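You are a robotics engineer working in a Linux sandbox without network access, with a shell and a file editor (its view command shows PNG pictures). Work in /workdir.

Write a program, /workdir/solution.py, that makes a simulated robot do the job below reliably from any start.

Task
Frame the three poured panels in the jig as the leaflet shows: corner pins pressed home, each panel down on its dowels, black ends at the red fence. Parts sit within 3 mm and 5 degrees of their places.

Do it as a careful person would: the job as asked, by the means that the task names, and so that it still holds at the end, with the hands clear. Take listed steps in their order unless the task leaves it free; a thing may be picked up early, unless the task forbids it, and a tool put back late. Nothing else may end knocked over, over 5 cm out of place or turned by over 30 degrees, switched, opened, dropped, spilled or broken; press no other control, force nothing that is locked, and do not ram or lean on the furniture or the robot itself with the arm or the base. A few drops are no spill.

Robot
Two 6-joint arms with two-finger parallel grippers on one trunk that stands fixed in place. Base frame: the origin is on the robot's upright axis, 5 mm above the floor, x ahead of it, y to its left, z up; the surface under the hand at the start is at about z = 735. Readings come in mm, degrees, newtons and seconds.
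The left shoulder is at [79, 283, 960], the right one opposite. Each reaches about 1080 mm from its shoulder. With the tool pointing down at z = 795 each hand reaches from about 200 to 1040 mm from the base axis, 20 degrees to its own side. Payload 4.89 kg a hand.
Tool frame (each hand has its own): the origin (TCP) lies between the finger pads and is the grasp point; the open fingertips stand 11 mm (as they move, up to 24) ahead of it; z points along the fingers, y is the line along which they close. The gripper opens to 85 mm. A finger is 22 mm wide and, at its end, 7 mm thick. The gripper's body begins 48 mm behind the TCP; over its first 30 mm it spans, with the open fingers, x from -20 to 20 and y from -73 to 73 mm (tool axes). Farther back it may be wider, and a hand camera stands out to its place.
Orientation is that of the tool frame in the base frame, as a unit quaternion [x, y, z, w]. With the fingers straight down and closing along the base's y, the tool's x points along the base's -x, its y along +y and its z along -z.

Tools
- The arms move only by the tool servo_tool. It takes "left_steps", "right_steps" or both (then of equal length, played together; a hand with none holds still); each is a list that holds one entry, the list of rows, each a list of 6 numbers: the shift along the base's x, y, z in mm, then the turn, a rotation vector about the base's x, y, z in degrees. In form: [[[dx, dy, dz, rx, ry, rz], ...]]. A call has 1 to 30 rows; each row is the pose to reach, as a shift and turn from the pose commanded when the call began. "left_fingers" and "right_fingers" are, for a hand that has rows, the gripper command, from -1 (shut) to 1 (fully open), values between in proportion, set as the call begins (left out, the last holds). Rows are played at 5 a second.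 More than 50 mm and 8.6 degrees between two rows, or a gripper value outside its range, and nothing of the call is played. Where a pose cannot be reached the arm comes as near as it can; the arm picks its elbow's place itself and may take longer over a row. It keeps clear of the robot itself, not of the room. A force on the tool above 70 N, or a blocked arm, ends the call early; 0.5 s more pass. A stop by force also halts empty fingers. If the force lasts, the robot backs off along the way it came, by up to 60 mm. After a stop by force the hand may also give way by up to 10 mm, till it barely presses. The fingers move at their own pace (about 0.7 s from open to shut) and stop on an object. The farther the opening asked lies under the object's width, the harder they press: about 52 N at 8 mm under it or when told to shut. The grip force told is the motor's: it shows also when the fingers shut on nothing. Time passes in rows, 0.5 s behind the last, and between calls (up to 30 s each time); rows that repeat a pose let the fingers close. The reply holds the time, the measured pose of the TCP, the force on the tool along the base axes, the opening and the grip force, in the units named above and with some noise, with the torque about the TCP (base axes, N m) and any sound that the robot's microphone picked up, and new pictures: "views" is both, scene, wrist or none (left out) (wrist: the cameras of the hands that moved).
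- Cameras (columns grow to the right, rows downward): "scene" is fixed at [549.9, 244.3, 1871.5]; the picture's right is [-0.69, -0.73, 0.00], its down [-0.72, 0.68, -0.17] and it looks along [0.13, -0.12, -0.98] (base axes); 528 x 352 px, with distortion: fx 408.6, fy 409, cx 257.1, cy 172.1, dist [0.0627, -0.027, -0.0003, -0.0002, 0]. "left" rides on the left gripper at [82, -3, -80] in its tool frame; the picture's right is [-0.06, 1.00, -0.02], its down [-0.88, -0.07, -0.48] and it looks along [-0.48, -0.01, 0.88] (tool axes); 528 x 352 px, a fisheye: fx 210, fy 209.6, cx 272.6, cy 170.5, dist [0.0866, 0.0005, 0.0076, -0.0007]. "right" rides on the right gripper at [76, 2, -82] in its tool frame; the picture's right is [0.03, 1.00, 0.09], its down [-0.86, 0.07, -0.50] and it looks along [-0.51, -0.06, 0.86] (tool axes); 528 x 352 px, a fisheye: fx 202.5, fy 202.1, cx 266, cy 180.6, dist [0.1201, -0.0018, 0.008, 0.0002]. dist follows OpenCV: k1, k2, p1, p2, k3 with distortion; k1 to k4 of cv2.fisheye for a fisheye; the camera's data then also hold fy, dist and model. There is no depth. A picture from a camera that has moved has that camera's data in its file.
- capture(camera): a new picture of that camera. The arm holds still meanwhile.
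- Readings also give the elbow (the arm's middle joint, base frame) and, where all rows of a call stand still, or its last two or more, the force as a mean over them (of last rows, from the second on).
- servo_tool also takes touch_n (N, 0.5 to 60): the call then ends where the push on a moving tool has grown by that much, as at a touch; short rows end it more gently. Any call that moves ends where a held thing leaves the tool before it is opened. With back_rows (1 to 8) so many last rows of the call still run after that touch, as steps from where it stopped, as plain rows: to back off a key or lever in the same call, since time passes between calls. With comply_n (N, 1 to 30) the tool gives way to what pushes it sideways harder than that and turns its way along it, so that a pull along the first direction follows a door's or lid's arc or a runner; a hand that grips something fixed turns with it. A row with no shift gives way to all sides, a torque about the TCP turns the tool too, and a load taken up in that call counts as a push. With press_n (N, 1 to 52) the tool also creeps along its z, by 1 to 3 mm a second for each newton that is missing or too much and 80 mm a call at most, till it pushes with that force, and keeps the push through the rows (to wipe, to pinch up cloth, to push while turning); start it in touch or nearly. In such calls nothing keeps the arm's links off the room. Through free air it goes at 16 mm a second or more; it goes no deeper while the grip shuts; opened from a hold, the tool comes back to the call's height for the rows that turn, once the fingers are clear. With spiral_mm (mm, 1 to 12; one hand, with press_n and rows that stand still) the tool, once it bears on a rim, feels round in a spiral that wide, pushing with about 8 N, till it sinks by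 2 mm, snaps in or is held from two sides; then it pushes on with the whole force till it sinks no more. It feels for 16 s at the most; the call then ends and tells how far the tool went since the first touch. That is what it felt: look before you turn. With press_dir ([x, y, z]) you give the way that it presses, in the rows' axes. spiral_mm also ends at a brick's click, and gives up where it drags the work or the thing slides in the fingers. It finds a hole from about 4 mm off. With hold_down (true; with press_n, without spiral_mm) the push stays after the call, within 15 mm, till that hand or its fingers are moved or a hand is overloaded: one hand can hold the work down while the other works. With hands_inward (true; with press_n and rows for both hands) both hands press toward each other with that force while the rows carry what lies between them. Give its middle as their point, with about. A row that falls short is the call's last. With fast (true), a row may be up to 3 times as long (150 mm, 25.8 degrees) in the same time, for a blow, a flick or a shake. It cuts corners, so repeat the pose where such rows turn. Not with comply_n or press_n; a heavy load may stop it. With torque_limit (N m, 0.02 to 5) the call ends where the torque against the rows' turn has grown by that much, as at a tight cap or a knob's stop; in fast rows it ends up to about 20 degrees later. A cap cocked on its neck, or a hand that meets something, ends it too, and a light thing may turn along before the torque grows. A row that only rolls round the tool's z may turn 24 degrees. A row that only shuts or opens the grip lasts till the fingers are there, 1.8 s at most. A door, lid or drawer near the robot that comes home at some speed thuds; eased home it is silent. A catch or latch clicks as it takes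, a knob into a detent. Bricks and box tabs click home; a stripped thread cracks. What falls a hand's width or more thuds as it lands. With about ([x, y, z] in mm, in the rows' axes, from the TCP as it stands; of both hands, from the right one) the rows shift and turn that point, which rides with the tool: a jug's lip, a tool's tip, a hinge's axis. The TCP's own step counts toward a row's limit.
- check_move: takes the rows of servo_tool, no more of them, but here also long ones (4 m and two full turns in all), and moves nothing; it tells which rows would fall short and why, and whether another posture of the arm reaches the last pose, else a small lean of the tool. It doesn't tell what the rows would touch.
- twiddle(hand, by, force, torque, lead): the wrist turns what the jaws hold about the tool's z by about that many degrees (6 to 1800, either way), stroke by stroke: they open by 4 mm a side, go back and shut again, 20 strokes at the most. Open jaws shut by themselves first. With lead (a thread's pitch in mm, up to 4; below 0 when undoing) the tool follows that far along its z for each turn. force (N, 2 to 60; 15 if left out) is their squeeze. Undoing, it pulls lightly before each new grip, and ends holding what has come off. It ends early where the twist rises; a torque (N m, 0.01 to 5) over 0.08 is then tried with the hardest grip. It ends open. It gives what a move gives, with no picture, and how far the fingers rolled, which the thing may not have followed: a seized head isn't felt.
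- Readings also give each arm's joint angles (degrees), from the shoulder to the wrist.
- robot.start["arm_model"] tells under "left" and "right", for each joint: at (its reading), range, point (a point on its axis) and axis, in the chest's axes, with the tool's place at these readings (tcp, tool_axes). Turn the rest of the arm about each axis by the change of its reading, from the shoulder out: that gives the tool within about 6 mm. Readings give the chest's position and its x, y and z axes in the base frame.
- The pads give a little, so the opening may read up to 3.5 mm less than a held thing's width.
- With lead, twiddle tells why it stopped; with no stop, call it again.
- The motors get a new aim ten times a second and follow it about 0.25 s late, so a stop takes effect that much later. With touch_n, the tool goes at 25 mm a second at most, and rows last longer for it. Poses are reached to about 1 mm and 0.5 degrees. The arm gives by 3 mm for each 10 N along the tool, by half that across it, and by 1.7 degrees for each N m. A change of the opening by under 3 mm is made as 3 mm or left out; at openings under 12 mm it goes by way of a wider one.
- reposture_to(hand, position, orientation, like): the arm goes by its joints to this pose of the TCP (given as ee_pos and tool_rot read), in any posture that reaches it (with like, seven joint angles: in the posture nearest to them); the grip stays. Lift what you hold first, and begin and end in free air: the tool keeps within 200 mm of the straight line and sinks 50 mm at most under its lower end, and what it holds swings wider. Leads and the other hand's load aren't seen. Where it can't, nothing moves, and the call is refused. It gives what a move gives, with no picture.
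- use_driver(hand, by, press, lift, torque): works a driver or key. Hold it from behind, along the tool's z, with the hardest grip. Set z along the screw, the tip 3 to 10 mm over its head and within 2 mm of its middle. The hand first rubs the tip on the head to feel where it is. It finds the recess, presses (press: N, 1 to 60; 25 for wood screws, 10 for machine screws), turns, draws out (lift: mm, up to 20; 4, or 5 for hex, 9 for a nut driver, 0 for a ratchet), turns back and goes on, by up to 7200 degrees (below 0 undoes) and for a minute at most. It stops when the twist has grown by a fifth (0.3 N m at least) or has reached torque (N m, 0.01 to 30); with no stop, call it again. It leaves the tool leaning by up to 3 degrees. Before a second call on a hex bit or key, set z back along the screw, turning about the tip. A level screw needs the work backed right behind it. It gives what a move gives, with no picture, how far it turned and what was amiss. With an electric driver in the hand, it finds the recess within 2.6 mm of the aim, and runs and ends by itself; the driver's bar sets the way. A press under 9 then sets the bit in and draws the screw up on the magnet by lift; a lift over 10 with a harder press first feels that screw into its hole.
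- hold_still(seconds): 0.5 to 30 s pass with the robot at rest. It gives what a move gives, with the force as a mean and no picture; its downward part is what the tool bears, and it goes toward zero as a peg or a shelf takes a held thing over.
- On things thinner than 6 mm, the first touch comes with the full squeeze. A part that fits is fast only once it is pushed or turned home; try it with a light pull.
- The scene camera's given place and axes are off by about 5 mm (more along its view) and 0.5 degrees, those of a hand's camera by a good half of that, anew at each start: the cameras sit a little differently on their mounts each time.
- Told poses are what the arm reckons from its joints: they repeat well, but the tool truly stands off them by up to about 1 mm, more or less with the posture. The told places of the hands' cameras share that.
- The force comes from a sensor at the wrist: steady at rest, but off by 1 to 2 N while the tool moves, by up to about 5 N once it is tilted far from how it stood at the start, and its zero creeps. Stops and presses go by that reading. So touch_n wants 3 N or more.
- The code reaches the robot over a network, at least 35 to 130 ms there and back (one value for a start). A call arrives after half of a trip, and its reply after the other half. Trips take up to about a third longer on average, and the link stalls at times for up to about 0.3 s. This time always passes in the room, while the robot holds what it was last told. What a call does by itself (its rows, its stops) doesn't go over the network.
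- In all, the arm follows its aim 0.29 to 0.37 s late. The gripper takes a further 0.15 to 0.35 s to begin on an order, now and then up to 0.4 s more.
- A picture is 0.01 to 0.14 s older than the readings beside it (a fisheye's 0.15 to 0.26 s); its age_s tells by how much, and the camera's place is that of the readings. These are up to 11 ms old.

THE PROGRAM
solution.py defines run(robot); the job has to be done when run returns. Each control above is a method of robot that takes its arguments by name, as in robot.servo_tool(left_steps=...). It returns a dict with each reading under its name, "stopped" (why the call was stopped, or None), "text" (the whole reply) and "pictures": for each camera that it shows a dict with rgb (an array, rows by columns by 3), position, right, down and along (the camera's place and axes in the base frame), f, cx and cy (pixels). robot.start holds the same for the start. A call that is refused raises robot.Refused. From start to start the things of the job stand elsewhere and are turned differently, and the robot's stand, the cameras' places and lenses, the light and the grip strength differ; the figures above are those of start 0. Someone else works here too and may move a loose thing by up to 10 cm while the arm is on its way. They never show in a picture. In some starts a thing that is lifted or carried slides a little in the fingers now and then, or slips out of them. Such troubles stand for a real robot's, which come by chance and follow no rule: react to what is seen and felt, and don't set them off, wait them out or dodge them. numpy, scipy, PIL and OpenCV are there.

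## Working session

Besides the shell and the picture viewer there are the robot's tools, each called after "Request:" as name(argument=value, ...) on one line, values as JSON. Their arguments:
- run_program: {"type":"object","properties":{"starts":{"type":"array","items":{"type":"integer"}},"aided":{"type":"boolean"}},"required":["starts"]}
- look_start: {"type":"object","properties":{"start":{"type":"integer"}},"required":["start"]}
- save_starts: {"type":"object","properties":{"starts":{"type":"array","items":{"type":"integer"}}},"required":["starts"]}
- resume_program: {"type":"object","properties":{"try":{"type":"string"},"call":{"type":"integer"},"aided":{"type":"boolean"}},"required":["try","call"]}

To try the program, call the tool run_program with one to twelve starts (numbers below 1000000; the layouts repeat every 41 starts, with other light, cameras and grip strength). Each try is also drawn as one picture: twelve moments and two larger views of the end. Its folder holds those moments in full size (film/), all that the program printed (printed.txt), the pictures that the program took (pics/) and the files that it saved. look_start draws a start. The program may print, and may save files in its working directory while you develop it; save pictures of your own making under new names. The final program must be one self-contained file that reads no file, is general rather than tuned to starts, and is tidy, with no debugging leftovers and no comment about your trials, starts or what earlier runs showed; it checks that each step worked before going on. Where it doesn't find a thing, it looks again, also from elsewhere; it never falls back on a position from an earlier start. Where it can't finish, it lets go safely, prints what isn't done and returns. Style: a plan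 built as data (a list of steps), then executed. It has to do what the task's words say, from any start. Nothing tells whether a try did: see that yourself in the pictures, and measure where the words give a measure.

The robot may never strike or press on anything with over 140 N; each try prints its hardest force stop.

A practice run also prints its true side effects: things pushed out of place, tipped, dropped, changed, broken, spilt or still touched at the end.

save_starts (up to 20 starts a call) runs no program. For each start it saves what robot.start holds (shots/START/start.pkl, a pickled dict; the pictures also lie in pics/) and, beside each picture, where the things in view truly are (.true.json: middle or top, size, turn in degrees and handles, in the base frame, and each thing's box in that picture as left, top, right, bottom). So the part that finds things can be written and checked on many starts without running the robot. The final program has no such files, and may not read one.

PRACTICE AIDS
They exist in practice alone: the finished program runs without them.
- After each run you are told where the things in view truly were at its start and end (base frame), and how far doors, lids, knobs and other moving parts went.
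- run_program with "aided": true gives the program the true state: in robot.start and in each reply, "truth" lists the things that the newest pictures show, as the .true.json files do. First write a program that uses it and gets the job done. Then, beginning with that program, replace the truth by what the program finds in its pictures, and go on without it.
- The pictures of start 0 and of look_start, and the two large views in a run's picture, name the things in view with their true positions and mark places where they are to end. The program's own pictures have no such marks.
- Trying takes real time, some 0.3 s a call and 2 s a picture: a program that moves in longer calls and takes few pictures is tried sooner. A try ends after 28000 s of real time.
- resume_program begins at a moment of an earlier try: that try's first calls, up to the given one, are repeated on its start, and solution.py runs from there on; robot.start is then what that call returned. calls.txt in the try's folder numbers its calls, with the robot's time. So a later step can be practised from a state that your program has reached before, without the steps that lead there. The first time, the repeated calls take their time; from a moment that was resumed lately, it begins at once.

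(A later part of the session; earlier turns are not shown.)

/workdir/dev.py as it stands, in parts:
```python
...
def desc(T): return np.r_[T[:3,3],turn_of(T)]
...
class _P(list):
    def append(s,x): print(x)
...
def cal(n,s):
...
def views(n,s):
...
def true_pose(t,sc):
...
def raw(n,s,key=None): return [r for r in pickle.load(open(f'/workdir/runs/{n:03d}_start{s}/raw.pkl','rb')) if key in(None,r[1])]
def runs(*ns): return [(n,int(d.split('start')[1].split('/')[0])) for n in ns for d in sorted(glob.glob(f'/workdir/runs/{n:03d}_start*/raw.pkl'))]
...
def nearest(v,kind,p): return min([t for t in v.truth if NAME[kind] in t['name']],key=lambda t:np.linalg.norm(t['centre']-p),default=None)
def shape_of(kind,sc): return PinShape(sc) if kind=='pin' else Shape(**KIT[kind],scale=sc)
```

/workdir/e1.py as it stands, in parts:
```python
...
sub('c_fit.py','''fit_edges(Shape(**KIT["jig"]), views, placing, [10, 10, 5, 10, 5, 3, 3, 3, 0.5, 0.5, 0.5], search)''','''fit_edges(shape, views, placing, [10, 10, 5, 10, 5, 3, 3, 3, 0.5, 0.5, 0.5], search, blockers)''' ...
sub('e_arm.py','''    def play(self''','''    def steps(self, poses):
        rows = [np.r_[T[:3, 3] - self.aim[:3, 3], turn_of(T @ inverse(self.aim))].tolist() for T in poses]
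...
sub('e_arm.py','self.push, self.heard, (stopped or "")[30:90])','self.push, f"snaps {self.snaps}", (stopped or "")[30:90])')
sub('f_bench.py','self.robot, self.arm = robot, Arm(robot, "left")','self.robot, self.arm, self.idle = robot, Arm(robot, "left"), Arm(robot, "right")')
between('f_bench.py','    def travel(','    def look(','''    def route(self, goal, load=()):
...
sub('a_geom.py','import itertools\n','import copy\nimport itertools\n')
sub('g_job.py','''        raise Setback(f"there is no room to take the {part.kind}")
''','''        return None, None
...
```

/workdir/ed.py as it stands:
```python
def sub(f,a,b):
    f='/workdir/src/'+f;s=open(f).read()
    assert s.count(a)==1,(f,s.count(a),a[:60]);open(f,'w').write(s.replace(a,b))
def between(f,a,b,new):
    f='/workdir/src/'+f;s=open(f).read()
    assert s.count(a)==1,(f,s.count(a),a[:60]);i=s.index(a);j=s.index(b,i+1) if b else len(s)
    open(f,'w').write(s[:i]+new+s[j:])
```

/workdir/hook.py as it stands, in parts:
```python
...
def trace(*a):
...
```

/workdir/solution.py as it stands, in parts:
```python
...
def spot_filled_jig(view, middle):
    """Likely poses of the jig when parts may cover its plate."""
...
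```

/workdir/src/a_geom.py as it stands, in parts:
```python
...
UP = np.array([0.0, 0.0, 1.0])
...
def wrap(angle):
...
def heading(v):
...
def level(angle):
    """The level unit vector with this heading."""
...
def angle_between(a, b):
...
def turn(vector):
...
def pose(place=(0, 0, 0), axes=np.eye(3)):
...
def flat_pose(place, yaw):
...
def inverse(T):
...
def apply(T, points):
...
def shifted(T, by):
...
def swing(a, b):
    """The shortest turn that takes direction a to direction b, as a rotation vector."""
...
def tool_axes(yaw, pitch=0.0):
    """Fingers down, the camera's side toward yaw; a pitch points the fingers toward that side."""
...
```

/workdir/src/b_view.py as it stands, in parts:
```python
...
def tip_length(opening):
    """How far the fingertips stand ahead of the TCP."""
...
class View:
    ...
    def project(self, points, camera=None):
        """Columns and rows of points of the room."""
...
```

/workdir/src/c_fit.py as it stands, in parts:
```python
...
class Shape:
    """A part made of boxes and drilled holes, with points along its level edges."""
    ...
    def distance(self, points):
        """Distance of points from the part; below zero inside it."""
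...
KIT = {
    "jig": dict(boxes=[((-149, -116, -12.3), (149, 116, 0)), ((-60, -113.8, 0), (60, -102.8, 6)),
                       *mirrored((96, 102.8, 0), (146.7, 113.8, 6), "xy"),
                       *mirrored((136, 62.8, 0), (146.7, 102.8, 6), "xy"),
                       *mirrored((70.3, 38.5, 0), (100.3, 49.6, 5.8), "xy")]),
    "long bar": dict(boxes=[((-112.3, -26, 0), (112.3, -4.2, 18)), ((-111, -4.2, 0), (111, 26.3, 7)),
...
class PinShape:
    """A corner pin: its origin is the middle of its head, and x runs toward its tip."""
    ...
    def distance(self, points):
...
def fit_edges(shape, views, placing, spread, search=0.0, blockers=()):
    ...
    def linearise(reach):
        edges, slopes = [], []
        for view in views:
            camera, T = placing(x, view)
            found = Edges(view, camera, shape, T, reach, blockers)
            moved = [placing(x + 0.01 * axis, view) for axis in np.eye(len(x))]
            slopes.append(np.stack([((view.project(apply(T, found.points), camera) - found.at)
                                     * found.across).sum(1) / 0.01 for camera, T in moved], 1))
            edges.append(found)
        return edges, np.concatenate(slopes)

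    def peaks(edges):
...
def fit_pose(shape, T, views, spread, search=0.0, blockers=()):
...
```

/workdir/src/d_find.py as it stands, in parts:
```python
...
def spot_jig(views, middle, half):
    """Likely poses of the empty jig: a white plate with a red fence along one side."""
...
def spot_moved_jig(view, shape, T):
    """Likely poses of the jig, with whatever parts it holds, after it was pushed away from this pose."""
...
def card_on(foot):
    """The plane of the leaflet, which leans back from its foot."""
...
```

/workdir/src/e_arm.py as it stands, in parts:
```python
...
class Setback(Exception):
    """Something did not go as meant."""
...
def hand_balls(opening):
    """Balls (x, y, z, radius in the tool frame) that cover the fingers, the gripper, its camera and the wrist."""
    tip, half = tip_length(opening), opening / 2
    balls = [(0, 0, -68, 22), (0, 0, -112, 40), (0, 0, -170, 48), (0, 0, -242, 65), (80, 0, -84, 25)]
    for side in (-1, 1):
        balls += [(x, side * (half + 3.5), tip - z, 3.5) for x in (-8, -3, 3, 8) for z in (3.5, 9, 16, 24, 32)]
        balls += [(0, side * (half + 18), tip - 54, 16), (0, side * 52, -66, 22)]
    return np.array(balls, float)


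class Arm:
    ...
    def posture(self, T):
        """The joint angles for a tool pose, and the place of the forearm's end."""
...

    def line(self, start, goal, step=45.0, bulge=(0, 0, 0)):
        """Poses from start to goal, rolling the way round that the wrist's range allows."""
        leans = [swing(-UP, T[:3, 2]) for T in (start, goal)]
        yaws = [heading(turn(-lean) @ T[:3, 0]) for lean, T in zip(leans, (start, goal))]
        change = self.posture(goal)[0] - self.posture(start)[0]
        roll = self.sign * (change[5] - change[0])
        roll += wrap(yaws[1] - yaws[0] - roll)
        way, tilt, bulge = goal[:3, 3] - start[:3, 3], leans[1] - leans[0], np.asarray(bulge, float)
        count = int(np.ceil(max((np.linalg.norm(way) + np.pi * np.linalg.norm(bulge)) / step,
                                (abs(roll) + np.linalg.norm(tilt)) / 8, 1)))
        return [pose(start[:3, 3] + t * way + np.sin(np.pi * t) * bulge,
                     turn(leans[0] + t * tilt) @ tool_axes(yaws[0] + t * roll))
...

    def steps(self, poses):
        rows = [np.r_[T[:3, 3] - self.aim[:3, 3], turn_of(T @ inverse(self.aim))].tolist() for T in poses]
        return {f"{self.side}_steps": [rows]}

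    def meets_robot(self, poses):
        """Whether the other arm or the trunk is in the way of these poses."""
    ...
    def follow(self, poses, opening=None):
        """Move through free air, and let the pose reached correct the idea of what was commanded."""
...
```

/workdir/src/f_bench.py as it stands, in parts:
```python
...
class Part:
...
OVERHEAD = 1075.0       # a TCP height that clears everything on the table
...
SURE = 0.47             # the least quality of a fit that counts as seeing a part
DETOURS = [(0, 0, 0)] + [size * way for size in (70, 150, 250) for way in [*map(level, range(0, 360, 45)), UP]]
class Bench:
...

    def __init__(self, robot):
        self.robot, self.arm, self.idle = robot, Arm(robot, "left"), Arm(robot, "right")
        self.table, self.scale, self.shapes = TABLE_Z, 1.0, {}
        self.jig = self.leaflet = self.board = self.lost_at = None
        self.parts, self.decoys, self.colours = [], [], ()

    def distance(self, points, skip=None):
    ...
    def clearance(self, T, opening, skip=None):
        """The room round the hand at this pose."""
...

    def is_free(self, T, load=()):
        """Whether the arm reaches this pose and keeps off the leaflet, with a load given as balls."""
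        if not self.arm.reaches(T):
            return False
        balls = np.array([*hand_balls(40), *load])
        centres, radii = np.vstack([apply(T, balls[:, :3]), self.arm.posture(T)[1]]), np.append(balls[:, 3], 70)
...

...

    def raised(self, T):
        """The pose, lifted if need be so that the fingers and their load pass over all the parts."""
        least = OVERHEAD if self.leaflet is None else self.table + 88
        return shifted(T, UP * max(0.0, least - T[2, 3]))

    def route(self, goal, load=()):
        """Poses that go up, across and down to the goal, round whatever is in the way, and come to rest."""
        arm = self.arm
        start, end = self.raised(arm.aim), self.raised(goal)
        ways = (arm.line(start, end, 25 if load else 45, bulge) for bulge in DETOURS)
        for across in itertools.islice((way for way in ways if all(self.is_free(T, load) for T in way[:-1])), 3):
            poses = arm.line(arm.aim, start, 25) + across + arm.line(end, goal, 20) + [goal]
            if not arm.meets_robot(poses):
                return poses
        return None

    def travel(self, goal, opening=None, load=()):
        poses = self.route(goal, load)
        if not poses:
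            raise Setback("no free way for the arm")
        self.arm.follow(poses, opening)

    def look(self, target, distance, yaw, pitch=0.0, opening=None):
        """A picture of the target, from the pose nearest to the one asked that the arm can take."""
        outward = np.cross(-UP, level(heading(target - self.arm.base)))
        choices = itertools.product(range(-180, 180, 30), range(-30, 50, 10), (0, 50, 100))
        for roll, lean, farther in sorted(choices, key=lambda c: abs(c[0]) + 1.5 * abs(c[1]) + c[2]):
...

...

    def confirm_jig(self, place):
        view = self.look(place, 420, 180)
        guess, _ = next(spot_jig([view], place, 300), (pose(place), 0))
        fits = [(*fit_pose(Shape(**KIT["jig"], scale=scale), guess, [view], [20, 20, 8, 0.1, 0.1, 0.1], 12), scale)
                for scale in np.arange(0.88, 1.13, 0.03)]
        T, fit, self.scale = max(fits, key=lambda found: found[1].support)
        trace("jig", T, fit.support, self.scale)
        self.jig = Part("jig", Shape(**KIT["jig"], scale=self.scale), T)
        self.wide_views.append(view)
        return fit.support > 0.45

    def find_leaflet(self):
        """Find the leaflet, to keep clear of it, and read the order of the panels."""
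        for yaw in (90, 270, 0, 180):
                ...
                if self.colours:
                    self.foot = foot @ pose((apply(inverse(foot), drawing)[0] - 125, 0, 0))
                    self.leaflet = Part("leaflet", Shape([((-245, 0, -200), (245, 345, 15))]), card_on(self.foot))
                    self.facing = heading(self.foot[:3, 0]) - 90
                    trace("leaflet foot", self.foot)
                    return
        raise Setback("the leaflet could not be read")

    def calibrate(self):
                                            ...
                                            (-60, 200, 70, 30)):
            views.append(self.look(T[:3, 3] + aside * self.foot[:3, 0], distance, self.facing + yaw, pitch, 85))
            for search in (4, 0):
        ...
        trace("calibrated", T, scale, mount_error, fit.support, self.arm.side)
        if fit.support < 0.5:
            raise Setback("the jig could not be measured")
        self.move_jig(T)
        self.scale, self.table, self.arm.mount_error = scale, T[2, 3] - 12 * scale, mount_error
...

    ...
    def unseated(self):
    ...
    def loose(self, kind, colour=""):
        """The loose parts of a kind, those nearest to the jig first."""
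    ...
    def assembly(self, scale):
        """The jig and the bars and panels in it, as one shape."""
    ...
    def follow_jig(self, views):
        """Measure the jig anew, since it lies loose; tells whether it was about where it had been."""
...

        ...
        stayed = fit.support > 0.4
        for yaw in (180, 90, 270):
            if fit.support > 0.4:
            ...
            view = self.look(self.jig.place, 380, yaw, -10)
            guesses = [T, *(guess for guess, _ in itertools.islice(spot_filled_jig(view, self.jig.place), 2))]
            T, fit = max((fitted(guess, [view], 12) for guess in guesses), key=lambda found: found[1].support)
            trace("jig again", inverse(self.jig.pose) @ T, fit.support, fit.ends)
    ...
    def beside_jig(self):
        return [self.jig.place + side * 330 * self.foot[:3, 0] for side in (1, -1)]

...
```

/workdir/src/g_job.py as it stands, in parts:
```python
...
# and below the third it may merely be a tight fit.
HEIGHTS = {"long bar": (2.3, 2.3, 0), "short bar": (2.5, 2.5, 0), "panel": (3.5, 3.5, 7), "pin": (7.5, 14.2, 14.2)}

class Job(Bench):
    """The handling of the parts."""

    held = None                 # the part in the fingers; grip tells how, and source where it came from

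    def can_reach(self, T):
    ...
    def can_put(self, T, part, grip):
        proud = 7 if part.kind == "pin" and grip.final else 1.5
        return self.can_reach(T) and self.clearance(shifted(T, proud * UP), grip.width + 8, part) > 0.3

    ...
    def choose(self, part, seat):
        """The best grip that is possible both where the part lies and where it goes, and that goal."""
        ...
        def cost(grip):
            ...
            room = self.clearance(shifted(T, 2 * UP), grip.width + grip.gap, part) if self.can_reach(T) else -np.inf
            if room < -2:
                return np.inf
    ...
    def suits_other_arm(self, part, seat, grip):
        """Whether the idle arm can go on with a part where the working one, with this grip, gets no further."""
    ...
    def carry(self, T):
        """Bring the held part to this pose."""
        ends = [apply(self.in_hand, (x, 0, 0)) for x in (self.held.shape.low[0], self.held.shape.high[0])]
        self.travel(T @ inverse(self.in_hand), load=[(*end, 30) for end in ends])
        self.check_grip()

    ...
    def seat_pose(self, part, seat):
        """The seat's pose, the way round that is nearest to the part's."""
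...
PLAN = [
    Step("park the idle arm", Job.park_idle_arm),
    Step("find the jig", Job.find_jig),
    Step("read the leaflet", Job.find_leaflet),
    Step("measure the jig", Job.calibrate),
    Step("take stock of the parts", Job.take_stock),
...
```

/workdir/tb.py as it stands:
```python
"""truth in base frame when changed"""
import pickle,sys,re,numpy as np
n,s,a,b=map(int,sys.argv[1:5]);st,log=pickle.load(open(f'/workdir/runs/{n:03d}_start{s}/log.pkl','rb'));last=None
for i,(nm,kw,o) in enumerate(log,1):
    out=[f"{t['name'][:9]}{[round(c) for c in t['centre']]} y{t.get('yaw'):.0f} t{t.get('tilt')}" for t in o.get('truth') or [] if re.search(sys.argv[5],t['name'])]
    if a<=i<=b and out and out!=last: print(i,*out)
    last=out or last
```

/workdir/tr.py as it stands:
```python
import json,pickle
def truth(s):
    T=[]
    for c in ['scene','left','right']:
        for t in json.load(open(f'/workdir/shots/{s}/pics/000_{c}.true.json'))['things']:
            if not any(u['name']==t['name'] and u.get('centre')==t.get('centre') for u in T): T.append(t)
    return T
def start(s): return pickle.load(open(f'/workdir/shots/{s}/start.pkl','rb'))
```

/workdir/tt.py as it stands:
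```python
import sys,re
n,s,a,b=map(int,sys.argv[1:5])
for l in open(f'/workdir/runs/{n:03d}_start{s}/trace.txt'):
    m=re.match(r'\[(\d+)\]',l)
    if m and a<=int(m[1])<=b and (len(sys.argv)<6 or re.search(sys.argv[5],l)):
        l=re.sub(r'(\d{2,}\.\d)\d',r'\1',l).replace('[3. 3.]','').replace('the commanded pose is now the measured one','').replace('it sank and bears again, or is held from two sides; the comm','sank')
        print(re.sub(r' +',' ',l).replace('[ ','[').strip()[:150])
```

```bash
cd /workdir && python3 - <<'E'
from ed import *
between('e_arm.py','    def line(self','    def steps(','''    def line(self, start, goal, step=45.0, bulge=(0, 0, 0), steady=False):
        """Poses from start to goal, rolling the way round that the wrist's range allows.

        On a steady line the tool's lean turns along with the roll, so that a load stays level."""
        leans = [swing(-UP, T[:3, 2]) for T in (start, goal)]
        yaws = [heading(turn(-lean) @ T[:3, 0]) for lean, T in zip(leans, (start, goal))]
        change = self.posture(goal)[0] - self.posture(start)[0]
        roll = self.sign * (change[5] - change[0])
        roll += wrap(yaws[1] - yaws[0] - roll)
        way, bulge, veer = goal[:3, 3] - start[:3, 3], np.asarray(bulge, float), roll * steady * UP
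        tilt = turn(-veer) @ leans[1] - leans[0]
        count = int(np.ceil(max((np.linalg.norm(way) + np.pi * np.linalg.norm(bulge)) / step,
                                (abs(roll) + np.linalg.norm(tilt)) / 8, 1)))
        return [pose(start[:3, 3] + t * way + np.sin(np.pi * t) * bulge,
                     turn(turn(t * veer) @ (leans[0] + t * tilt)) @ tool_axes(yaws[0] + t * roll))
                for t in np.arange(1, count + 1) / count]

''')
sub('f_bench.py','''        self.jig = self.leaflet = self.board = self.lost_at = None
        self.parts, self.decoys, self.colours = [], [], ()
''','''        self.jig = self.leaflet = self.board = None
        self.parts, self.wide_views = [], []
        self.colours = ()           # of the panels, in the leaflet's order
        self.decoys = []            # kinds and places of supposed parts that a close look ruled out
        self.held = None            # the part in the fingers
        self.in_hand = None         # its pose in the tool frame
        self.lost_at = None         # where a part slipped out

    @property
    def load(self):
        """The ends of the held part, in the tool frame."""
        ends = (self.held.shape.low[0], self.held.shape.high[0]) if self.held else ()
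        return [apply(self.in_hand, (x, 0, 0)) for x in ends]

    @property
    def sideways(self):
        """The direction along the leaflet's foot, in which the parts lie beside the jig."""
        return self.leaflet.pose[:3, 0]

    @property
    def facing(self):
        """The heading from the leaflet toward its reader."""
        return heading(self.sideways) - 90
''')
sub('f_bench.py','''    def is_free(self, T, load=()):
        """Whether the arm reaches this pose and keeps off the leaflet, with a load given as balls."""''','''    def is_free(self, T):
        """Whether the arm reaches this pose, and it and its load keep off the leaflet."""''')
sub('f_bench.py','np.array([*hand_balls(40), *load])','np.array([*hand_balls(40), *((*end, 30) for end in self.load)])')
between('f_bench.py','    def raised(','    def look(','''    def raised(self, T):
        """The pose, lifted if need be so that the hand and its load pass over all the parts."""
        if self.leaflet is None:
            return shifted(T, UP * max(0.0, OVERHEAD - T[2, 3]))
        balls = np.array([*hand_balls(40), *((*end, -7) for end in self.load)])
        return shifted(T, UP * max(0.0, self.table + 63 - (apply(T, balls[:, :3])[:, 2] - balls[:, 3]).min()))

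    def route(self, goal):
        """Poses that go up, across and down to the goal, round whatever is in the way, and come to rest."""
        arm = self.arm
        start, end = self.raised(arm.aim), self.raised(goal)
        manners = [(bulge, True) for bulge in DETOURS[:10] if self.held] + [(bulge, False) for bulge in DETOURS]
        ways = ([self.raised(T) for T in arm.line(start, end, 25 if self.held else 45, *manner)] for manner in manners)
        for across in itertools.islice((way for way in ways if all(map(self.is_free, way[:-1]))), 3):
            poses = arm.line(arm.aim, start, 25) + across + arm.line(end, goal, 20) + [goal]
            if not arm.meets_robot(poses):
                return poses
        return None

    def travel(self, goal, opening=None):
        poses = self.route(goal)
        if not poses:
            raise Setback("no free way for the arm")
        self.arm.follow(poses, opening)

''')
between('f_bench.py','    def confirm_jig(','    def find_leaflet','''    def confirm_jig(self, place):
        view = self.look(place, 420, 180)
        guess, _ = next(spot_jig([view], place, 300), (pose(place), 0))
        fits = [(*fit_pose(Shape(**KIT["jig"], scale=scale), guess @ pose((0, 108 * (scale - 1), 0)), [view],
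                           [20, 20, 8, 0.1, 0.1, 0.1], 12), scale) for scale in np.arange(0.85, 1.19, 0.03)]
        T, fit, scale = max(fits, key=lambda found: found[1].support)
        trace("jig", T, fit.support, scale)
        self.wide_views.append(view)
        if fit.support > SURE:
            self.jig, self.scale = Part("jig", Shape(**KIT["jig"], scale=scale), T), scale
        return fit.support > SURE

''')
sub('f_bench.py','''                    self.foot = foot @ pose((apply(inverse(foot), drawing)[0] - 125, 0, 0))
                    self.leaflet = Part("leaflet", Shape([((-245, 0, -200), (245, 345, 15))]), card_on(self.foot))
                    self.facing = heading(self.foot[:3, 0]) - 90
                    trace("leaflet foot", self.foot)
''','''                    card = card_on(foot @ pose((apply(inverse(foot), drawing)[0] - 125, 0, 0)))
                    self.leaflet = Part("leaflet", Shape([((-245, 0, -200), (245, 345, 15))]), card)
''')
sub('f_bench.py','aside * self.foot[:3, 0]','aside * self.sideways')
sub('f_bench.py','330 * self.foot[:3, 0]','330 * self.sideways')
sub('f_bench.py','''        if fit.support < 0.5:
            raise Setback("the jig could not be measured")
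''','''        for view in views:
            view.pose = view.told @ mount_error
        supports = [fit_pose(self.assembly(scale), T, [view], [0.1] * 6, 0, self.unseated())[1].support
                    for view in views]
        trace("by view", np.array(supports))
        if min(supports) < 0.5:                 # the jig may have been moved meanwhile
            self.follow_jig(views[-1:]) if self.shapes else self.confirm_jig(self.jig.place)
            raise Setback("the jig could not be measured")
''')
sub('f_bench.py','''            guesses = [T, *(guess for guess, _ in itertools.islice(spot_filled_jig(view, self.jig.place), 2))]
''','''            guesses = [T, *(guess for guess, _ in itertools.islice(spot_moved_jig(view, shape, self.jig.pose), 3))]
''')
sub('f_bench.py','for yaw in (180, 90, 270):','for yaw in (180, 90, 270, 0):')
sub('g_job.py','''    held = None                 # the part in the fingers; grip tells how, and source where it came from
''','''    def __init__(self, robot):
        super().__init__(robot)
        self.grip = None            # how the held part is held
        self.source = None          # the tool's pose where it was taken
''')
sub('g_job.py','''        ends = [apply(self.in_hand, (x, 0, 0)) for x in (self.held.shape.low[0], self.held.shape.high[0])]
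        self.travel(T @ inverse(self.in_hand), load=[(*end, 30) for end in ends])
''','''        self.travel(T @ inverse(self.in_hand))
''')
sub('g_job.py','"long bar": (2.3, 2.3, 0)','"long bar": (2.3, 0.85, 0)')
E
cat > t18.py <<'E'
from dev import *
for n,s in runs(17,18):
    V=views(n,s);r=raw(n,s,'jig')[0];view=V[max(k for k in V if k<=r[0])];place=r[2][:3,3]
    guess, _ = next(spot_jig([view], place, 300), (pose(place), 0))
    fits = [(*fit_pose(Shape(**KIT["jig"], scale=scale), guess @ pose((0, 108 * (scale - 1), 0)), [view],[20, 20, 8, 0.1, 0.1, 0.1], 12), scale) for scale in np.arange(0.85, 1.19, 0.03)]
    T,f,sc=max(fits,key=lambda f:f[1].support)
    c=raw(n,s,'calibrated')[0];vs=[V[k] for k in sorted(k for k in V if k<=c[0])[-5:]]
    for v in vs: v.pose=v.told@c[4]
    print(n,s,round(r[3],2),round(f.support,2),round(sc,2),(T[:2,3]-nearest(view,'jig',place)['centre'][:2]).round(),np.array([fit_pose(shape_of('jig',c[3]),c[2],[v],[0.1]*6)[1].support for v in vs]))
E
python3 t18.py
```

```text
17 19 0.93 0.94 1.0 [-2. -1.] [0.9  0.86 1.   0.94 0.94]
17 20 0.94 0.94 0.97 [-1. -4.] [0.96 0.89 0.91 1.   0.79]
17 22 0.99 0.99 0.97 [-2. -3.] [0.98 0.97 0.92 1.   0.76]
17 27 0.82 0.82 1.03 [ 0. -9.] [0.83 0.9  0.99 1.   0.84]
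18 208 0.48 0.95 1.12 [-4. -3.] [0.46 0.42 0.39 0.35 0.36]
18 250 0.74 0.76 0.97 [ 1. -0.] [0.9  0.88 0.99 0.95 0.86]
18 294 0.96 0.96 1.03 [-3. -5.] [0.96 0.93 0.98 1.   0.82]
18 338 0.97 0.97 0.97 [-5. -5.] [1.   0.91 1.   0.96 0.86]
18 380 0.92 0.92 0.97 [-1. -3.] [0.98 0.89 1.   0.96 0.9 ]
18 422 0.93 0.93 0.94 [1. 1.] [0.91 0.91 1.   0.97 0.02]
18 465 0.85 0.86 0.97 [ 4. -0.] [0.94 0.94 0.95 1.   0.77]
18 507 0.89 0.9 1.0 [ 1. -1.] [0.99 0.9  1.   0.94 0.89]
18 549 0.63 0.63 0.97 [-2. -1.] [0.95 0.91 0.99 0.93 0.85]
18 591 0.71 0.72 0.94 [-4. -1.] [0.88 0.91 1.   0.96 0.82]
18 633 0.85 0.85 0.94 [ 0. -5.] [0.99 0.87 1.   0.96 0.82]
18 679 0.89 0.9 1.06 [-3. -2.] [0.9  0.9  1.   0.96 0.97]
```

```bash
cd /workdir && for a in "250 246" "294 271" "549 244"; do set -- $a; python3 tt.py 18 $1 $(($2-4)) $(($2+14)) 'exam|pick|touch|SETB|grip'; python3 tb.py 18 $1 $(($2-6)) $(($2+3)) 'panel board'; done; echo; python3 tt.py 18 380 120 128;  python3 tt.py 18 338 255 345 'exam|pick|touch|SETB|grip|lowered|pressed|proud|spiralled|found|in hand'
```

```text
[243] examined pin [428.9 -202.1 749.0 57.5 -6. 0. ] 0.873
[243] pick pin [-3. 0. 19.3 0. 0. 180. ] 104 False
[246] touched 10.97
[246] SETBACK the fingers met something beside the pin
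[253] examined pin [427.9 -202.0 750.9 62.5 0. 0. ] 0.879
[253] pick pin [7.46 -0. 19.3 90. 0. 180. ] 110 False
[256] touched -2.278
[258] gripped 23.2 22.98
[268] examined pin [448.1 -49.3 746.5 -167.5 -2. 0. ] 0.848
[268] pick pin [-7. 0. 18.7 0. 0. 180. ] 108 False
[271] touched 9.258
[271] SETBACK the fingers met something beside the pin
[278] examined pin [447.8 -49.2 746.8 -170. 2. 0. ] 0.855
[278] pick pin [5.5 2.6 18.7 -60. 0. 180. ] 114 False
[281] touched -2.833
[283] gripped 13.7 26.59
[241] examined pin [270.9 70.0 750.4 -30. -8. 0. ] 0.8
[241] pick pin [1. -0. 19.3 180. 0. 180. ] 100 False
[244] touched 10.56
[244] SETBACK the fingers met something beside the pin
[251] examined pin [270.3 70.1 750.1 -32.5 -4. 0. ] 0.789
[251] pick pin [7.44 -0. 19.3 90. 0. 180. ] 110 False
[254] touched -2.37
[256] gripped 22.8 22.8

[123] examined short bar [991.5 417.1 748.7 135.2 0.12 2.25] 0.883
[123] pick short bar [5.73 -0. 32.7 180. -10. 180. ] 9.369 True
[127] gripped 0.0 21.03
[127] SETBACK the short bar is not square between the fingers
[256] gripped 12.0 12.39
[259] in hand [0.11 -0.73 -0. -2.49 0.42 -0.01] [0.37]
[261] lowered 15.96 [-8.81 -0.69 -13.3 0.04 0.02 0.03]
[264] spiralled 12.66
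[266] pressed 4.496
[272] pin proud 15.06
[277] pin pressed 14.26
[278] SETBACK the pin is not down in its seat
[288] examined pin [495.7 370.3 791.8 0. 90. 0. ] 0.862
[288] pick pin [-21.4 0. 0. -90. 75. -90. ] 0 True
[292] gripped 12.4 12.39
[295] in hand [0.13 0.07 -0.66 0.25 0.14 0. ] [0.24]
[297] lowered 13.4 [-0.33 -0.05 -13.4 -0.25 0.08 -0.12]
[300] pressed 3.9
[306] pin proud 4.146
[311] pin pressed 2.446
[312] SETBACK the pin is not down in its seat
[319] examined pin [507.5 380.5 781.3 -167.5 10. 0. ] 0.831
[319] pick pin [1. -0. 19.4 0. 0. 180. ] 100 False
[322] touched -1.995
[324] gripped 12.4 12.39
[335] examined pin [612.2 447.2 762.7 -107.5 12. 0. ] 0.831
[335] pick pin [-20.7 -0.19 12.9 -1.56 -70.7 -178.1] 0 True
[338] touched -2.341
[340] gripped 12.4 12.39
[343] in hand [0.05 -0.61 -0.05 -1.96 -0.31 0.01] [0.43]
[345] lowered 15.35 [-4.99 -0.43 -14.4 0.01 -0.02 -0.07]
```

```bash
cd /workdir && python3 tj.py 18 338 256 314 corner 170 | sed -E 's/corne\(-1[^)]*\) ?//g' | paste - - - ; python3 cc.py 18 338 261 277 | cut -c1-170; python3 cc.py 18 338 297 311 | cut -c1-170
```

```text
256 corne(14,2,18 y85 t90) 	258 corne(119,-86,46 y50 t3) 	260 corne(118,-83,44 y50 t4) 
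261 corne(118,-83,41 y50 t4) 	264 corne(120,-82,41 y54 t4) 	265 corne(120,-82,40 y55 t2) 
266 corne(120,-82,40 y55 t1) 	267 corne(120,-83,42 y55 t1) 	268 corne(120,-82,41 y54 t1) 
270 corne(120,-82,41 y54 t0) 	272 corne(120,-82,40 y54 t0) 	273 corne(120,-82,40 y54 t1) 
274 corne(120,-82,40 y54 t1) 	276 corne(119,-81,40 y54 t1) 	277 corne(119,-81,40 y54 t1) 
278 corne(119,-81,41 y54 t1) 	279 corne(119,-81,41 y54 t0) 	280 corne(119,-81,41 y54 t1) 
281 corne(119,-81,41 y54 t0) 	292 corne(119,-81,41 y54 t2) 	294 corne(120,-85,48 y48 t2) 
296 corne(116,-87,46 y48 t2) 	297 corne(116,-87,41 y48 t2) 	298 corne(116,-88,40 y47 t1) 
299 corne(116,-87,40 y46 t4) 	300 corne(115,-86,40 y42 t6) 	301 corne(116,-89,42 y42 t6) 
302 corne(110,-81,34 y34 t75) 	306 corne(111,-80,34 y34 t75) 	307 corne(110,-81,34 y34 t76) 
308 corne(109,-79,35 y37 t91) 	309 corne(109,-78,36 y38 t102) 	310 corne(109,-77,36 y38 t102) 
311 corne(109,-77,36 y38 t102) 	312 corne(110,-80,34 y30 t76) 	
261 servo 15 [  0.  -0. -22.   0.   0.  -0.] {'touch_n': 3.5} 439.2 [490.9, 354.0, 811.5] F [-2.0, 0.4, 0.7] M [-0.12, -0.23, -0.24] 12.0  stopped in row 5 (left hand): t
262 servo 4 [0. 0. 0. 0. 0. 0.] {'press_n': 10} 440.7 [491.0, 353.7, 811.3] F [-3.5, 1.3, 8.8] M [0.05, -0.2, -0.22] 12.0   
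263 servo 1 [ 0.   0.   4.1  0.  -0.   0. ] {} 441.7 [490.9, 353.5, 812.0] F [-2.2, 0.8, 0.5] M [-0.18, -0.24, -0.23] 12.0   
264 servo 4 [0. 0. 0. 0. 0. 0.] {'press_n': 10, 'spiral_mm': 3} 459.0 [492.5, 353.1, 808.2] F [-5.9, 3.3, 6.8] M [0.06, -0.1, -0.18] 12.4   
265 servo 6 [0. 0. 0. 0. 0. 0.] {'press_n': 20} 460.9 [493.0, 352.3, 807.9] F [-5.8, 2.0, 19.8] M [0.26, -0.16, -0.2] 12.4   
266 servo 6 [0. 0. 0. 0. 0. 0.] {'press_n': 30} 462.9 [492.8, 351.8, 800.0] F [-3.8, 0.4, 20.5] M [0.25, -0.16, -0.18] 12.4   
267 servo 1 [ 0.   0.   9.6 -0.  -0.   0. ] {} 463.8 [492.2, 352.4, 801.7] F [-2.0, 0.3, -0.3] M [-0.06, -0.22, -0.23] 12.4   
268 servo 1 [0. 0. 0. 0. 0. 0.] {'left_fingers': -0.52} 465.1 [492.3, 352.3, 801.9] F [-1.8, 0.1, -0.4] M [0.0, -0.19, -0.21] 20.8   
269 servo 2 [ 0.  0. 24.  0. -0.  0.] {} 466.3 [491.9, 352.1, 825.6] F [-2.4, 0.0, -0.4] M [0.01, -0.25, -0.26] 20.8   
270 check 15 [  0.6  19.   -1.6 -26.2  24.8 -70.8] {} None None F None M None None   
271 servo 17 [  0.6  19.   -1.6 -26.2  24.8 -70.8] {'left_fingers': -1.0} 470.5 [493.1, 371.3, 824.2] F [-0.1, -0.3, 0.7] M [0.02, -0.01, 0.03] 0.0   
272 servo 11 [ -0.1   0.  -21.1  -0.1   0.   -0. ] {'touch_n': 3.5} 471.9 [493.0, 371.5, 821.1] F [-0.5, -0.5, 1.1] M [0.06, -0.09, 0.02] 0.0  stopped in row 4 (left hand
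273 servo 6 [0. 0. 0. 0. 0. 0.] {'press_n': 15} 473.9 [493.4, 371.6, 820.9] F [-4.3, -0.7, 16.7] M [0.05, 0.02, 0.02] 0.0   
274 servo 6 [0. 0. 0. 0. 0. 0.] {'press_n': 28} 475.8 [494.0, 371.8, 820.6] F [-7.4, -0.9, 29.7] M [0.04, 0.1, 0.0] 0.0   
275 servo 6 [0. 0. 0. 0. 0. 0.] {'press_n': 40} 477.7 [493.7, 371.8, 820.4] F [-6.7, 0.1, 39.7] M [0.04, 0.02, 0.02] 0.0   
276 servo 6 [0. 0. 0. 0. 0. 0.] {'press_n': 52} 479.6 [494.0, 371.9, 820.3] F [-8.3, 0.1, 50.3] M [0.03, 0.13, 0.03] 0.0   
277 servo 6 [0. 0. 0. 0. 0. 0.] {'press_n': 52} 481.6 [494.1, 371.9, 820.3] F [-7.9, 0.0, 50.7] M [0.02, 0.12, 0.04] 0.0   
297 servo 15 [ -0.2   0.  -21.7   0.   -0.   -0.1] {'touch_n': 3.5} 506.6 [492.7, 375.7, 813.4] F [0.1, -0.2, 1.4] M [0.04, -0.05, 0.0] 12.4  stopped in row 6 (left hand)
298 servo 4 [0. 0. 0. 0. 0. 0.] {'press_n': 10} 508.1 [493.0, 375.4, 813.1] F [-1.4, -0.7, 9.2] M [0.02, 0.03, 0.01] 12.4   
299 servo 6 [0. 0. 0. 0. 0. 0.] {'press_n': 20} 510.0 [494.4, 375.8, 812.3] F [-1.2, -1.7, 20.2] M [0.02, -0.04, 0.01] 12.4   
300 servo 6 [0. 0. 0. 0. 0. 0.] {'press_n': 30} 511.9 [494.6, 375.9, 803.9] F [-0.1, -1.1, 21.4] M [-0.01, -0.07, 0.01] 12.0   
301 servo 2 [ 0.   0.  10.1 -0.   0.  -0. ] {} 513.0 [492.1, 375.9, 805.6] F [0.1, -0.8, 0.7] M [0.1, 0.0, -0.01] 12.0   
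302 servo 1 [0. 0. 0. 0. 0. 0.] {'left_fingers': -0.52} 514.4 [492.1, 375.9, 805.8] F [0.1, -0.5, 0.8] M [0.06, 0.01, 0.0] 20.8   
303 servo 2 [ 0.  0. 24. -0. -0. -0.] {} 515.5 [492.4, 375.8, 829.9] F [-0.3, -0.4, 0.3] M [0.06, -0.05, 0.0] 20.8   
304 check 15 [ 0.1 -0.2 -5.7 -0.1 -0.1  5.9] {} None None F None M None None   
305 servo 4 [ 0.1 -0.2 -5.7 -0.1 -0.1  5.9] {'left_fingers': -1.0} 517.2 [492.4, 375.5, 824.1] F [-0.5, -0.6, 0.9] M [0.08, -0.09, 0.0] 0.0   
306 servo 11 [ -0.    0.1 -21.    0.1   0.1   0. ] {'touch_n': 3.5} 519.8 [492.8, 375.0, 810.2] F [-0.2, -0.3, 1.1] M [0.04, -0.03, 0.01] 0.0  stopped in row 10 (left han
307 servo 6 [0. 0. 0. 0. 0. 0.] {'press_n': 15} 521.7 [493.0, 375.3, 809.4] F [-2.4, -2.0, 16.3] M [0.07, -0.22, -0.01] 0.0   
308 servo 6 [0. 0. 0. 0. 0. 0.] {'press_n': 28} 523.6 [496.1, 375.4, 809.4] F [0.8, -1.7, 28.1] M [0.09, -0.35, -0.01] 0.0   
309 servo 6 [0. 0. 0. 0. 0. 0.] {'press_n': 40} 525.5 [497.8, 375.9, 808.8] F [2.6, -0.5, 39.6] M [0.23, -0.48, -0.01] 0.0   
310 servo 6 [0. 0. 0. 0. 0. 0.] {'press_n': 52} 527.5 [497.8, 375.9, 808.6] F [1.1, -1.5, 50.4] M [0.23, -0.52, 0.0] 0.0   
311 servo 6 [0. 0. 0. 0. 0. 0.] {'press_n': 52} 529.4 [497.8, 376.3, 808.5] F [0.6, -0.8, 52.1] M [0.2, -0.53, 0.01] 0.0   
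```

```bash
cd /workdir && python3 - <<'E'
from dev import *
ims=[]
for s,k in ((250,243),(294,268),(549,241),(338,259),(338,295)):
    V=views(18,s);k=max(j for j in V if j<=k);v=V[k]
    r=[x for x in raw(18,s) if x[1] in('examined','_aim') and x[0]<=k+1][-1];P=(r[4] if r[1]=='examined' else r[3])[:3,3]
    c=v.project(P).astype(int);im=cv2.getRectSubPix(v.raw,(130,130),(float(c[0]),float(c[1])));ims.append(cv2.resize(im,None,fx=2,fy=2,interpolation=cv2.INTER_CUBIC))
    b=[x for x in raw(18,s,'board') if x[0]<=k+1][-1];print(s,b[0],desc(b[2]),b[3])
cv2.imwrite('o.png',np.hstack(ims))
E
```

```text
250 243 [ 522.   -215.99  737.78   -0.      0.   -127.31] 0.8261621137732729
294 268 [ 522.76 -105.87  733.83    0.      0.   -136.22] 0.7327660701559868
549 241 [404.52 192.34 739.99   0.    -0.   -87.43] 0.6436209739785036
338 235 [624.61 128.01 745.92  -0.     0.   -96.81] 0.7967010949585945
338 235 [624.61 128.01 745.92  -0.     0.   -96.81] 0.7967010949585945
```

View /workdir/o.png

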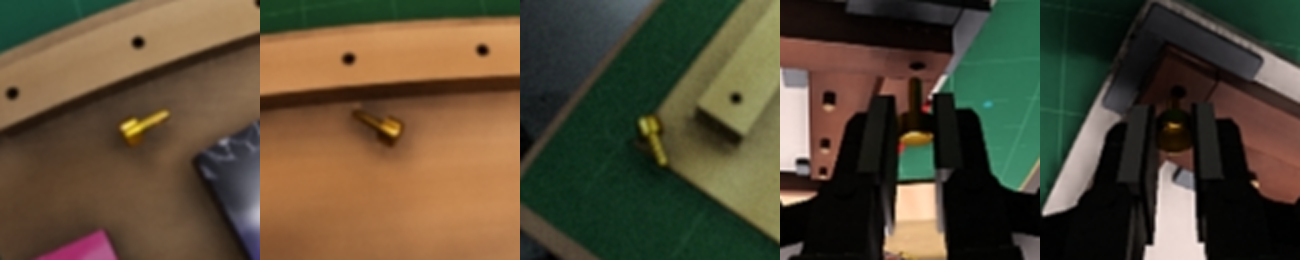

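```bash
cd /workdir && python3 cc.py 18 250 245 247 | cut -c1-190; python3 cc.py 18 294 270 271 | cut -c1-190; python3 cc.py 18 549 243 244 | cut -c1-190; python3 tt.py 18 338 200 400 '\] jig'; python3 tb.py 18 338 1 420 jig | paste - - -
```

```text
245 servo 15 [-46.   66.7 -35.  -22.1   0.3 -62.7] {'left_fingers': -0.52} 409.1 [427.6, -204.5, 790.4] F [-1.3, 0.4, 0.2] M [-0.06, -0.17, 0.03] 19.9   
246 servo 11 [ -0.1  -0.1 -25.8   0.    0.   -0. ] {'touch_n': 3.5} 411.1 [427.6, -204.8, 779.8] F [-0.6, 0.3, 1.0] M [-0.03, -0.09, 0.01] 19.9  stopped in row 7 (left hand): the force on th
247 servo 3 [ 0.  0. 46.  0.  0.  0.] {} 412.4 [427.5, -204.6, 825.1] F [-1.0, 0.0, 0.1] M [-0.01, -0.14, 0.0] 19.9   
270 servo 16 [-48.4  71.7 -34.2 -10.6 -30.8  61.4] {'left_fingers': -0.49} 419.9 [454.8, -48.1, 787.6] F [-0.3, 0.4, 0.4] M [-0.06, -0.03, 0.02] 22.1   
271 servo 11 [  0.1   0.1 -26.    0.   -0.1  -0. ] {'touch_n': 3.5} 422.1 [455.4, -48.2, 774.9] F [0.3, -0.9, -0.4] M [0.15, 0.04, -0.01] 22.1  stopped in row 8 (left hand): the force on the
243 servo 12 [-50.6  75.5 -35.2 -21.9 -22.5  27.5] {'left_fingers': -0.52} 396.7 [271.2, 69.5, 793.0] F [0.9, -0.2, 0.2] M [0.04, 0.13, 0.01] 19.9   
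244 servo 11 [  0.2   0.  -26.    0.1   0.1   0. ] {'touch_n': 3.5} 398.7 [272.0, 70.0, 781.6] F [1.2, 0.0, 0.7] M [0.0, 0.13, 0.01] 19.9  stopped in row 7 (left hand): the force on the tool
[215] jig [2.08 0.19 -0. 0.38 -0. 0. ] 0.762 371
[259] jig [-1.37 1.17 0. 0.08 -0. 0. ] 0.638 479
[295] jig [-3.7 -1.74 -0. -0.13 -0. -0. ] 0.639 309
[343] jig [3.83 1.71 0. -0.08 0. 0. ] 0.662 483
[389] jig [0.7 -2.23 -0. -0.15 -0. 0. ] 0.76 614
1 framing j[611, 447, 754] y-112 t0	58 framing j[610, 447, 754] y-112 t0	81 framing j[611, 447, 754] y-112 t0
110 framing j[611, 449, 754] y-111 t0	139 framing j[614, 449, 754] y-112 t0	140 framing j[614, 450, 754] y-112 t0
228 framing j[615, 450, 754] y-112 t0	298 framing j[616, 450, 754] y-112 t0	310 framing j[615, 450, 754] y-112 t0
392 framing j[615, 451, 754] y-112 t0		
```

```bash
cd /workdir && cat > t19.py <<'E'
from dev import *
for n,s in runs(17,18):
    R=raw(n,s);st,log=pickle.load(open(f'runs/{n:03d}_start{s}/log.pkl','rb'));sc=cal(n,s)[1];B=None;kind=None
    rack=Shape([KIT['board']['boxes'][1]],scale=sc)
    for r in R:
        if r[1]=='board' and r[3]>.35: B=r[2]
        if r[1]=='pick': kind=r[2]
        if r[1]=='touched' and kind=='pin' and B is not None:
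            o=log[r[0]-1][2];T=pose(o['left_ee_pos'],Rotation.from_quat(o['left_tool_rot']).as_matrix());w=o['left_grip_width']
            pts=np.array([(x,sd*(w/2+7),tip_length(w)) for x in np.linspace(-11,11,12) for sd in(-1,1)]);P=apply(inverse(B)@T,pts);P[:,2]=15
            d=rack.distance(P);tb=lambda k:[(t['centre'][:2],t['yaw']) for t in log[k][2].get('truth') or [] if 'panel board' in t['name']]
            if d.min()<8 or r[2]>2: print(n,s,r[0],round(r[2],1),'gap',round(d.min(),1),pts[d.argmin()][0],P[d.argmin()][:2]/sc,tb(r[0]-2),tb(r[0]-1))
E
python3 t19.py
```

```text
17 20 320 -1.7 gap 3.6 11.0 [  20.61 -103.2 ] [([528.0, -247.0], -129.0)] [([528.0, -247.0], -129.0)]
17 20 364 -1.7 gap 2.8 11.0 [  57.9  -104.08] [([528.0, -247.0], -129.0)] [([528.0, -247.0], -129.0)]
17 22 230 -1.8 gap 1.8 11.0 [  39.05 -105.04] [([481.0, -277.0], -135.0)] [([481.0, -277.0], -135.0)]
17 22 316 -0.9 gap 7.3 11.0 [ 98.43 -99.25] [([481.0, -277.0], -135.0)] [([481.0, -277.0], -135.0)]
17 27 429 -2.5 gap 5.3 11.0 [   3.21 -101.72] [([615.0, -162.0], -126.0)] [([615.0, -162.0], -126.0)]
18 250 246 10.9 gap 2.7 11.0 [  40.63 -104.22] [([521.0, -216.0], -127.0)] [([521.0, -216.0], -127.0)]
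18 250 256 -2.3 gap 3.1 11.0 [  19.13 -103.72] [([521.0, -216.0], -127.0)] [([521.0, -216.0], -127.0)]
18 250 298 -2.0 gap 8.0 11.0 [ 107.66 -139.9 ] [([521.0, -216.0], -127.0)] [([521.0, -216.0], -127.0)]
18 294 271 9.3 gap 2.3 11.0 [   8.5  -104.76] [([523.0, -106.0], -136.0)] [([523.0, -106.0], -136.0)]
18 294 281 -2.8 gap 6.3 11.0 [  43.01 -101.  ] [([523.0, -106.0], -136.0)] [([523.0, -106.0], -136.0)]
18 422 256 3.1 gap 3.8 11.0 [ -35.09 -103.01] [([536.0, -208.0], -131.0)] [([536.0, -208.0], -131.0)]
18 507 215 -2.2 gap 4.4 11.0 [ -57.71 -102.67] [([483.0, 67.0], -100.0)] [([483.0, 67.0], -100.0)]
18 507 259 -3.0 gap 4.4 11.0 [  32.27 -102.66] [([483.0, 67.0], -100.0)] [([483.0, 67.0], -100.0)]
18 507 348 -3.0 gap 3.3 -11.0 [ 103.68 -136.22] [([483.0, 67.0], -100.0)] [([483.0, 67.0], -100.0)]
18 549 203 -2.2 gap 3.8 11.0 [  12.96 -102.97] [([405.0, 192.0], -88.0)] [([405.0, 192.0], -88.0)]
18 549 244 10.5 gap 4.3 1.0 [ 106.46 -135.84] [([405.0, 192.0], -88.0)] [([405.0, 192.0], -88.0)]
18 549 302 -2.3 gap 3.7 11.0 [ -35.97 -103.07] [([405.0, 192.0], -88.0)] [([405.0, 192.0], -88.0)]
18 633 243 -2.1 gap 1.1 11.0 [  46.25 -105.84] [([455.0, 150.0], -97.0)] [([455.0, 150.0], -97.0)]
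18 633 284 -2.1 gap 3.6 11.0 [  97.71 -103.2 ] [([455.0, 150.0], -97.0)] [([455.0, 150.0], -97.0)]
18 679 209 -1.9 gap 3.9 -11.0 [ -12.46 -136.74] [([438.0, -286.0], -140.0)] [([438.0, -286.0], -140.0)]
18 679 365 -1.5 gap 4.7 11.0 [ -11.37 -102.51] [([439.0, -286.0], -140.0)] [([439.0, -286.0], -140.0)]
```

```bash
cd /workdir && cat > t19.py <<'E'
from dev import *
rows=[]
for n,s in runs(13,17,18):
    R=raw(n,s);st,log=pickle.load(open(f'runs/{n:03d}_start{s}/log.pkl','rb'));sc=cal(n,s)[1];B=None;kind=None
    rack=Shape([KIT['board']['boxes'][1]],scale=sc)
    for r in R:
        if r[1]=='board' and r[3]>.35: B=r[2]
        if r[1]=='pick': kind=r[2]
        if r[1]=='touched' and kind=='pin' and B is not None:
            o=log[r[0]-1][2];T=pose(o['left_ee_pos'],Rotation.from_quat(o['left_tool_rot']).as_matrix());w=o['left_grip_width']
            out=[]
            for x in (-11,-7,0,7,11):
                th=np.arange(5,30,.5);m=30
                for sd in (-1,1):
                    P=apply(inverse(B)@T,np.array([(x,sd*(w/2+t),tip_length(w)) for t in th]));P[:,2]=15
                    m=min(m,min(th[rack.distance(P)<0],default=30))
                out.append(float(m))
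            if min(out)<22: rows.append((min(out[1:4]),n,s,r[0],round(float(r[2]),1),out,round(angle_between(T[:3,2],-UP))))
for r in sorted(rows): print(*r)
E
python3 t19.py
```

```text
10.0 13 13 194 12.3 [23.0, 19.5, 13.5, 10.0, 14.5] 0
10.5 18 250 246 10.9 [12.0, 11.5, 11.0, 10.5, 10.0] 0
12.0 18 549 244 10.5 [19.0, 16.5, 12.0, 21.5, 28.0] 0
12.5 18 294 271 9.3 [23.5, 21.0, 16.5, 12.5, 10.0] 0
14.0 18 422 256 3.1 [24.5, 22.5, 18.0, 14.0, 11.5] 0
20.5 17 22 230 -1.8 [30.0, 30.0, 30.0, 20.5, 11.5] 0
22.0 18 507 215 -2.2 [30.0, 30.0, 30.0, 22.0, 15.5] 0
22.5 18 465 238 -1.4 [30.0, 30.0, 26.5, 22.5, 20.0] 0
30.0 18 633 243 -2.1 [30.0, 30.0, 30.0, 30.0, 15.0] 0
```

```bash
cd /workdir && cat tr.py | head -30; sed -n 1,30p t9.py | cut -c1-220
```

```text
import json,pickle
def truth(s):
    T=[]
    for c in ['scene','left','right']:
        for t in json.load(open(f'/workdir/shots/{s}/pics/000_{c}.true.json'))['things']:
            if not any(u['name']==t['name'] and u.get('centre')==t.get('centre') for u in T): T.append(t)
    return T
def start(s): return pickle.load(open(f'/workdir/shots/{s}/start.pkl','rb'))
from dev import *
class R: pass
for s in range(41):
    T=tr.truth(s);r=R();r.start=tr.start(s);b=Job(r)
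    j=[t for t in T if 'jig' in t['name']][0];b.scale=sc=j['size'][0]/298;b.table=j['foot_top_z'][0]
    b.shapes={k:Shape(**v,scale=sc) for k,v in KIT.items()};b.shapes['pin']=PinShape(sc)
    b.jig=Part('jig',b.shapes['jig'],flat_pose([*j['centre'][:2],b.table+12*sc],j['yaw']))
    pb=[t for t in T if t['name']=='panel board'][0]
    b.leaflet=Part("leaflet", Shape([((-245, 0, -200), (245, 345, 15))]), card_on(flat_pose(b.jig.place-12*UP+190*level(pb['yaw']+90),pb['yaw'])))
    b.board=Part('board',b.shapes['board'],flat_pose([*pb['centre'][:2],b.table],pb['yaw']))
    for t in T:
        k={'long':'long bar','shor':'short bar','corn':'pin'}.get(t['name'][:4],'panel' if 'poured' in t['name'] else None)
        if k: b.parts.append(Part(k,b.shapes[k],true_pose(t,sc) if k!='pin' else flat_pose(t['centre'],t['yaw'])))
    out=[];t0=time.time()
    for p in b.parts:
        w=0
        for seat in [st.arguments[0] for st in PLAN if st.arguments and st.arguments[0].kind==p.kind][:2]:
            try: g,goal=b.choose(p,seat);w=max(w,g.cost)
            except Setback: w=999
        out.append(f'{p.kind[:2]}{w:.0f}')
    p=Part('pin',b.shapes['pin'],b.jig.pose@goal) if p.kind=='pin' else None
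    if p:
      for seat in [st.arguments[0] for st in PLAN if st.arguments and st.arguments[0].kind=='pin']:
        g,_=b.choose(p,seat);out.append(f'{g.cost:.0f}')
    print(s,*out,round(time.time()-t0,1))
```

```bash
cd /workdir && python3 - <<'E'
from ed import *
sub('e_arm.py','''        balls += [(0, side * (half + 18), tip - 54, 16)''','''        balls += [(x, side * (half + 6 + z / 3), tip - z, 4) for x in (-3, 3) for z in (7, 13, 20, 28)]
        balls += [(0, side * (half + 18), tip - 54, 16)''')
sub('g_job.py','grip.width + 8, part) > 0.3','grip.width + 4, part) > 0.3')
sub('g_job.py','if room < -2:','if room < -6:')
E
cat > t9.py <<'E'
from dev import *
class R: pass
for s in range(int(sys.argv[1]),41,int(sys.argv[2])):
    T=tr.truth(s);r=R();r.start=tr.start(s);b=Job(r)
    j=[t for t in T if 'jig' in t['name']][0];b.scale=sc=j['size'][0]/298;b.table=j['foot_top_z'][0]
    b.shapes={k:Shape(**v,scale=sc) for k,v in KIT.items()};b.shapes['pin']=PinShape(sc)
    b.jig=Part('jig',b.shapes['jig'],flat_pose([*j['centre'][:2],b.table+12*sc],j['yaw']))
    pb=[t for t in T if t['name']=='panel board'][0]
    b.leaflet=Part("leaflet", Shape([((-245, 0, -200), (245, 345, 15))]), card_on(flat_pose(b.jig.place-12*UP+190*level(pb['yaw']+90),pb['yaw'])))
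    b.board=Part('board',b.shapes['board'],flat_pose([*pb['centre'][:2],b.table],pb['yaw']))
    for t in T:
        k={'long':'long bar','shor':'short bar','corn':'pin'}.get(t['name'][:4],'panel' if 'poured' in t['name'] else None)
        if k=='pin': P=flat_pose(t['centre'],t['yaw'])@pose(axes=turn([0,90*(t['tilt']<20),0]))@pose((-7.8*sc,0,0))
        if k: b.parts.append(Part(k,b.shapes[k],true_pose(t,sc) if k!='pin' else P))
    out=[];t0=time.time()
    for seat in [st.arguments[0] for st in PLAN if st.arguments]:
        L=b.loose(seat.kind)
        if not L: out.append('?');continue
        p=L[len(L)//2 if seat.kind=='panel' else 0];o=seat.kind[:2]
        for _ in range(3):
            g,goal=b.choose(p,seat)
            if b.suits_other_arm(p,seat,g): b.arm,b.idle=b.idle,b.arm;o+='R';continue
            if g is None: o+='NONE';break
            room=b.clearance(shifted(p.pose@g.pose,2*UP),g.width+g.gap,p)
            if room<1.5: o+=f'({room:.0f})'
            if g.final: break
            if seat.kind!='pin': o+='*'
            p.pose=b.jig.pose@goal
        else: o+='LOOP'
        if b.arm.side!='left': b.arm,b.idle=b.idle,b.arm
        p.pose=b.seat_pose(p,seat);p.seat=seat
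        if len(o)>2: out.append(o)
    if set(out)-{'?'}: print(s,*out,round(time.time()-t0,1))
E
(python3 t9.py 0 2 > a.txt &  python3 t9.py 1 2 > b.txt; wait); sort -n a.txt b.txt
```

```text
2 pi(-2) pa(1) 6.7
6 pi(1) 6.5
9 pi(-0) 7.4
15 paR 8.2
16 sh(-1) 6.9
18 pi(1) 7.1
19 pa(-1) paR 6.1
20 sh*R 6.9
22 pi(0) 5.9
27 lo* 6.0
31 pa(1) 7.2
33 lo(-0) 5.8
```

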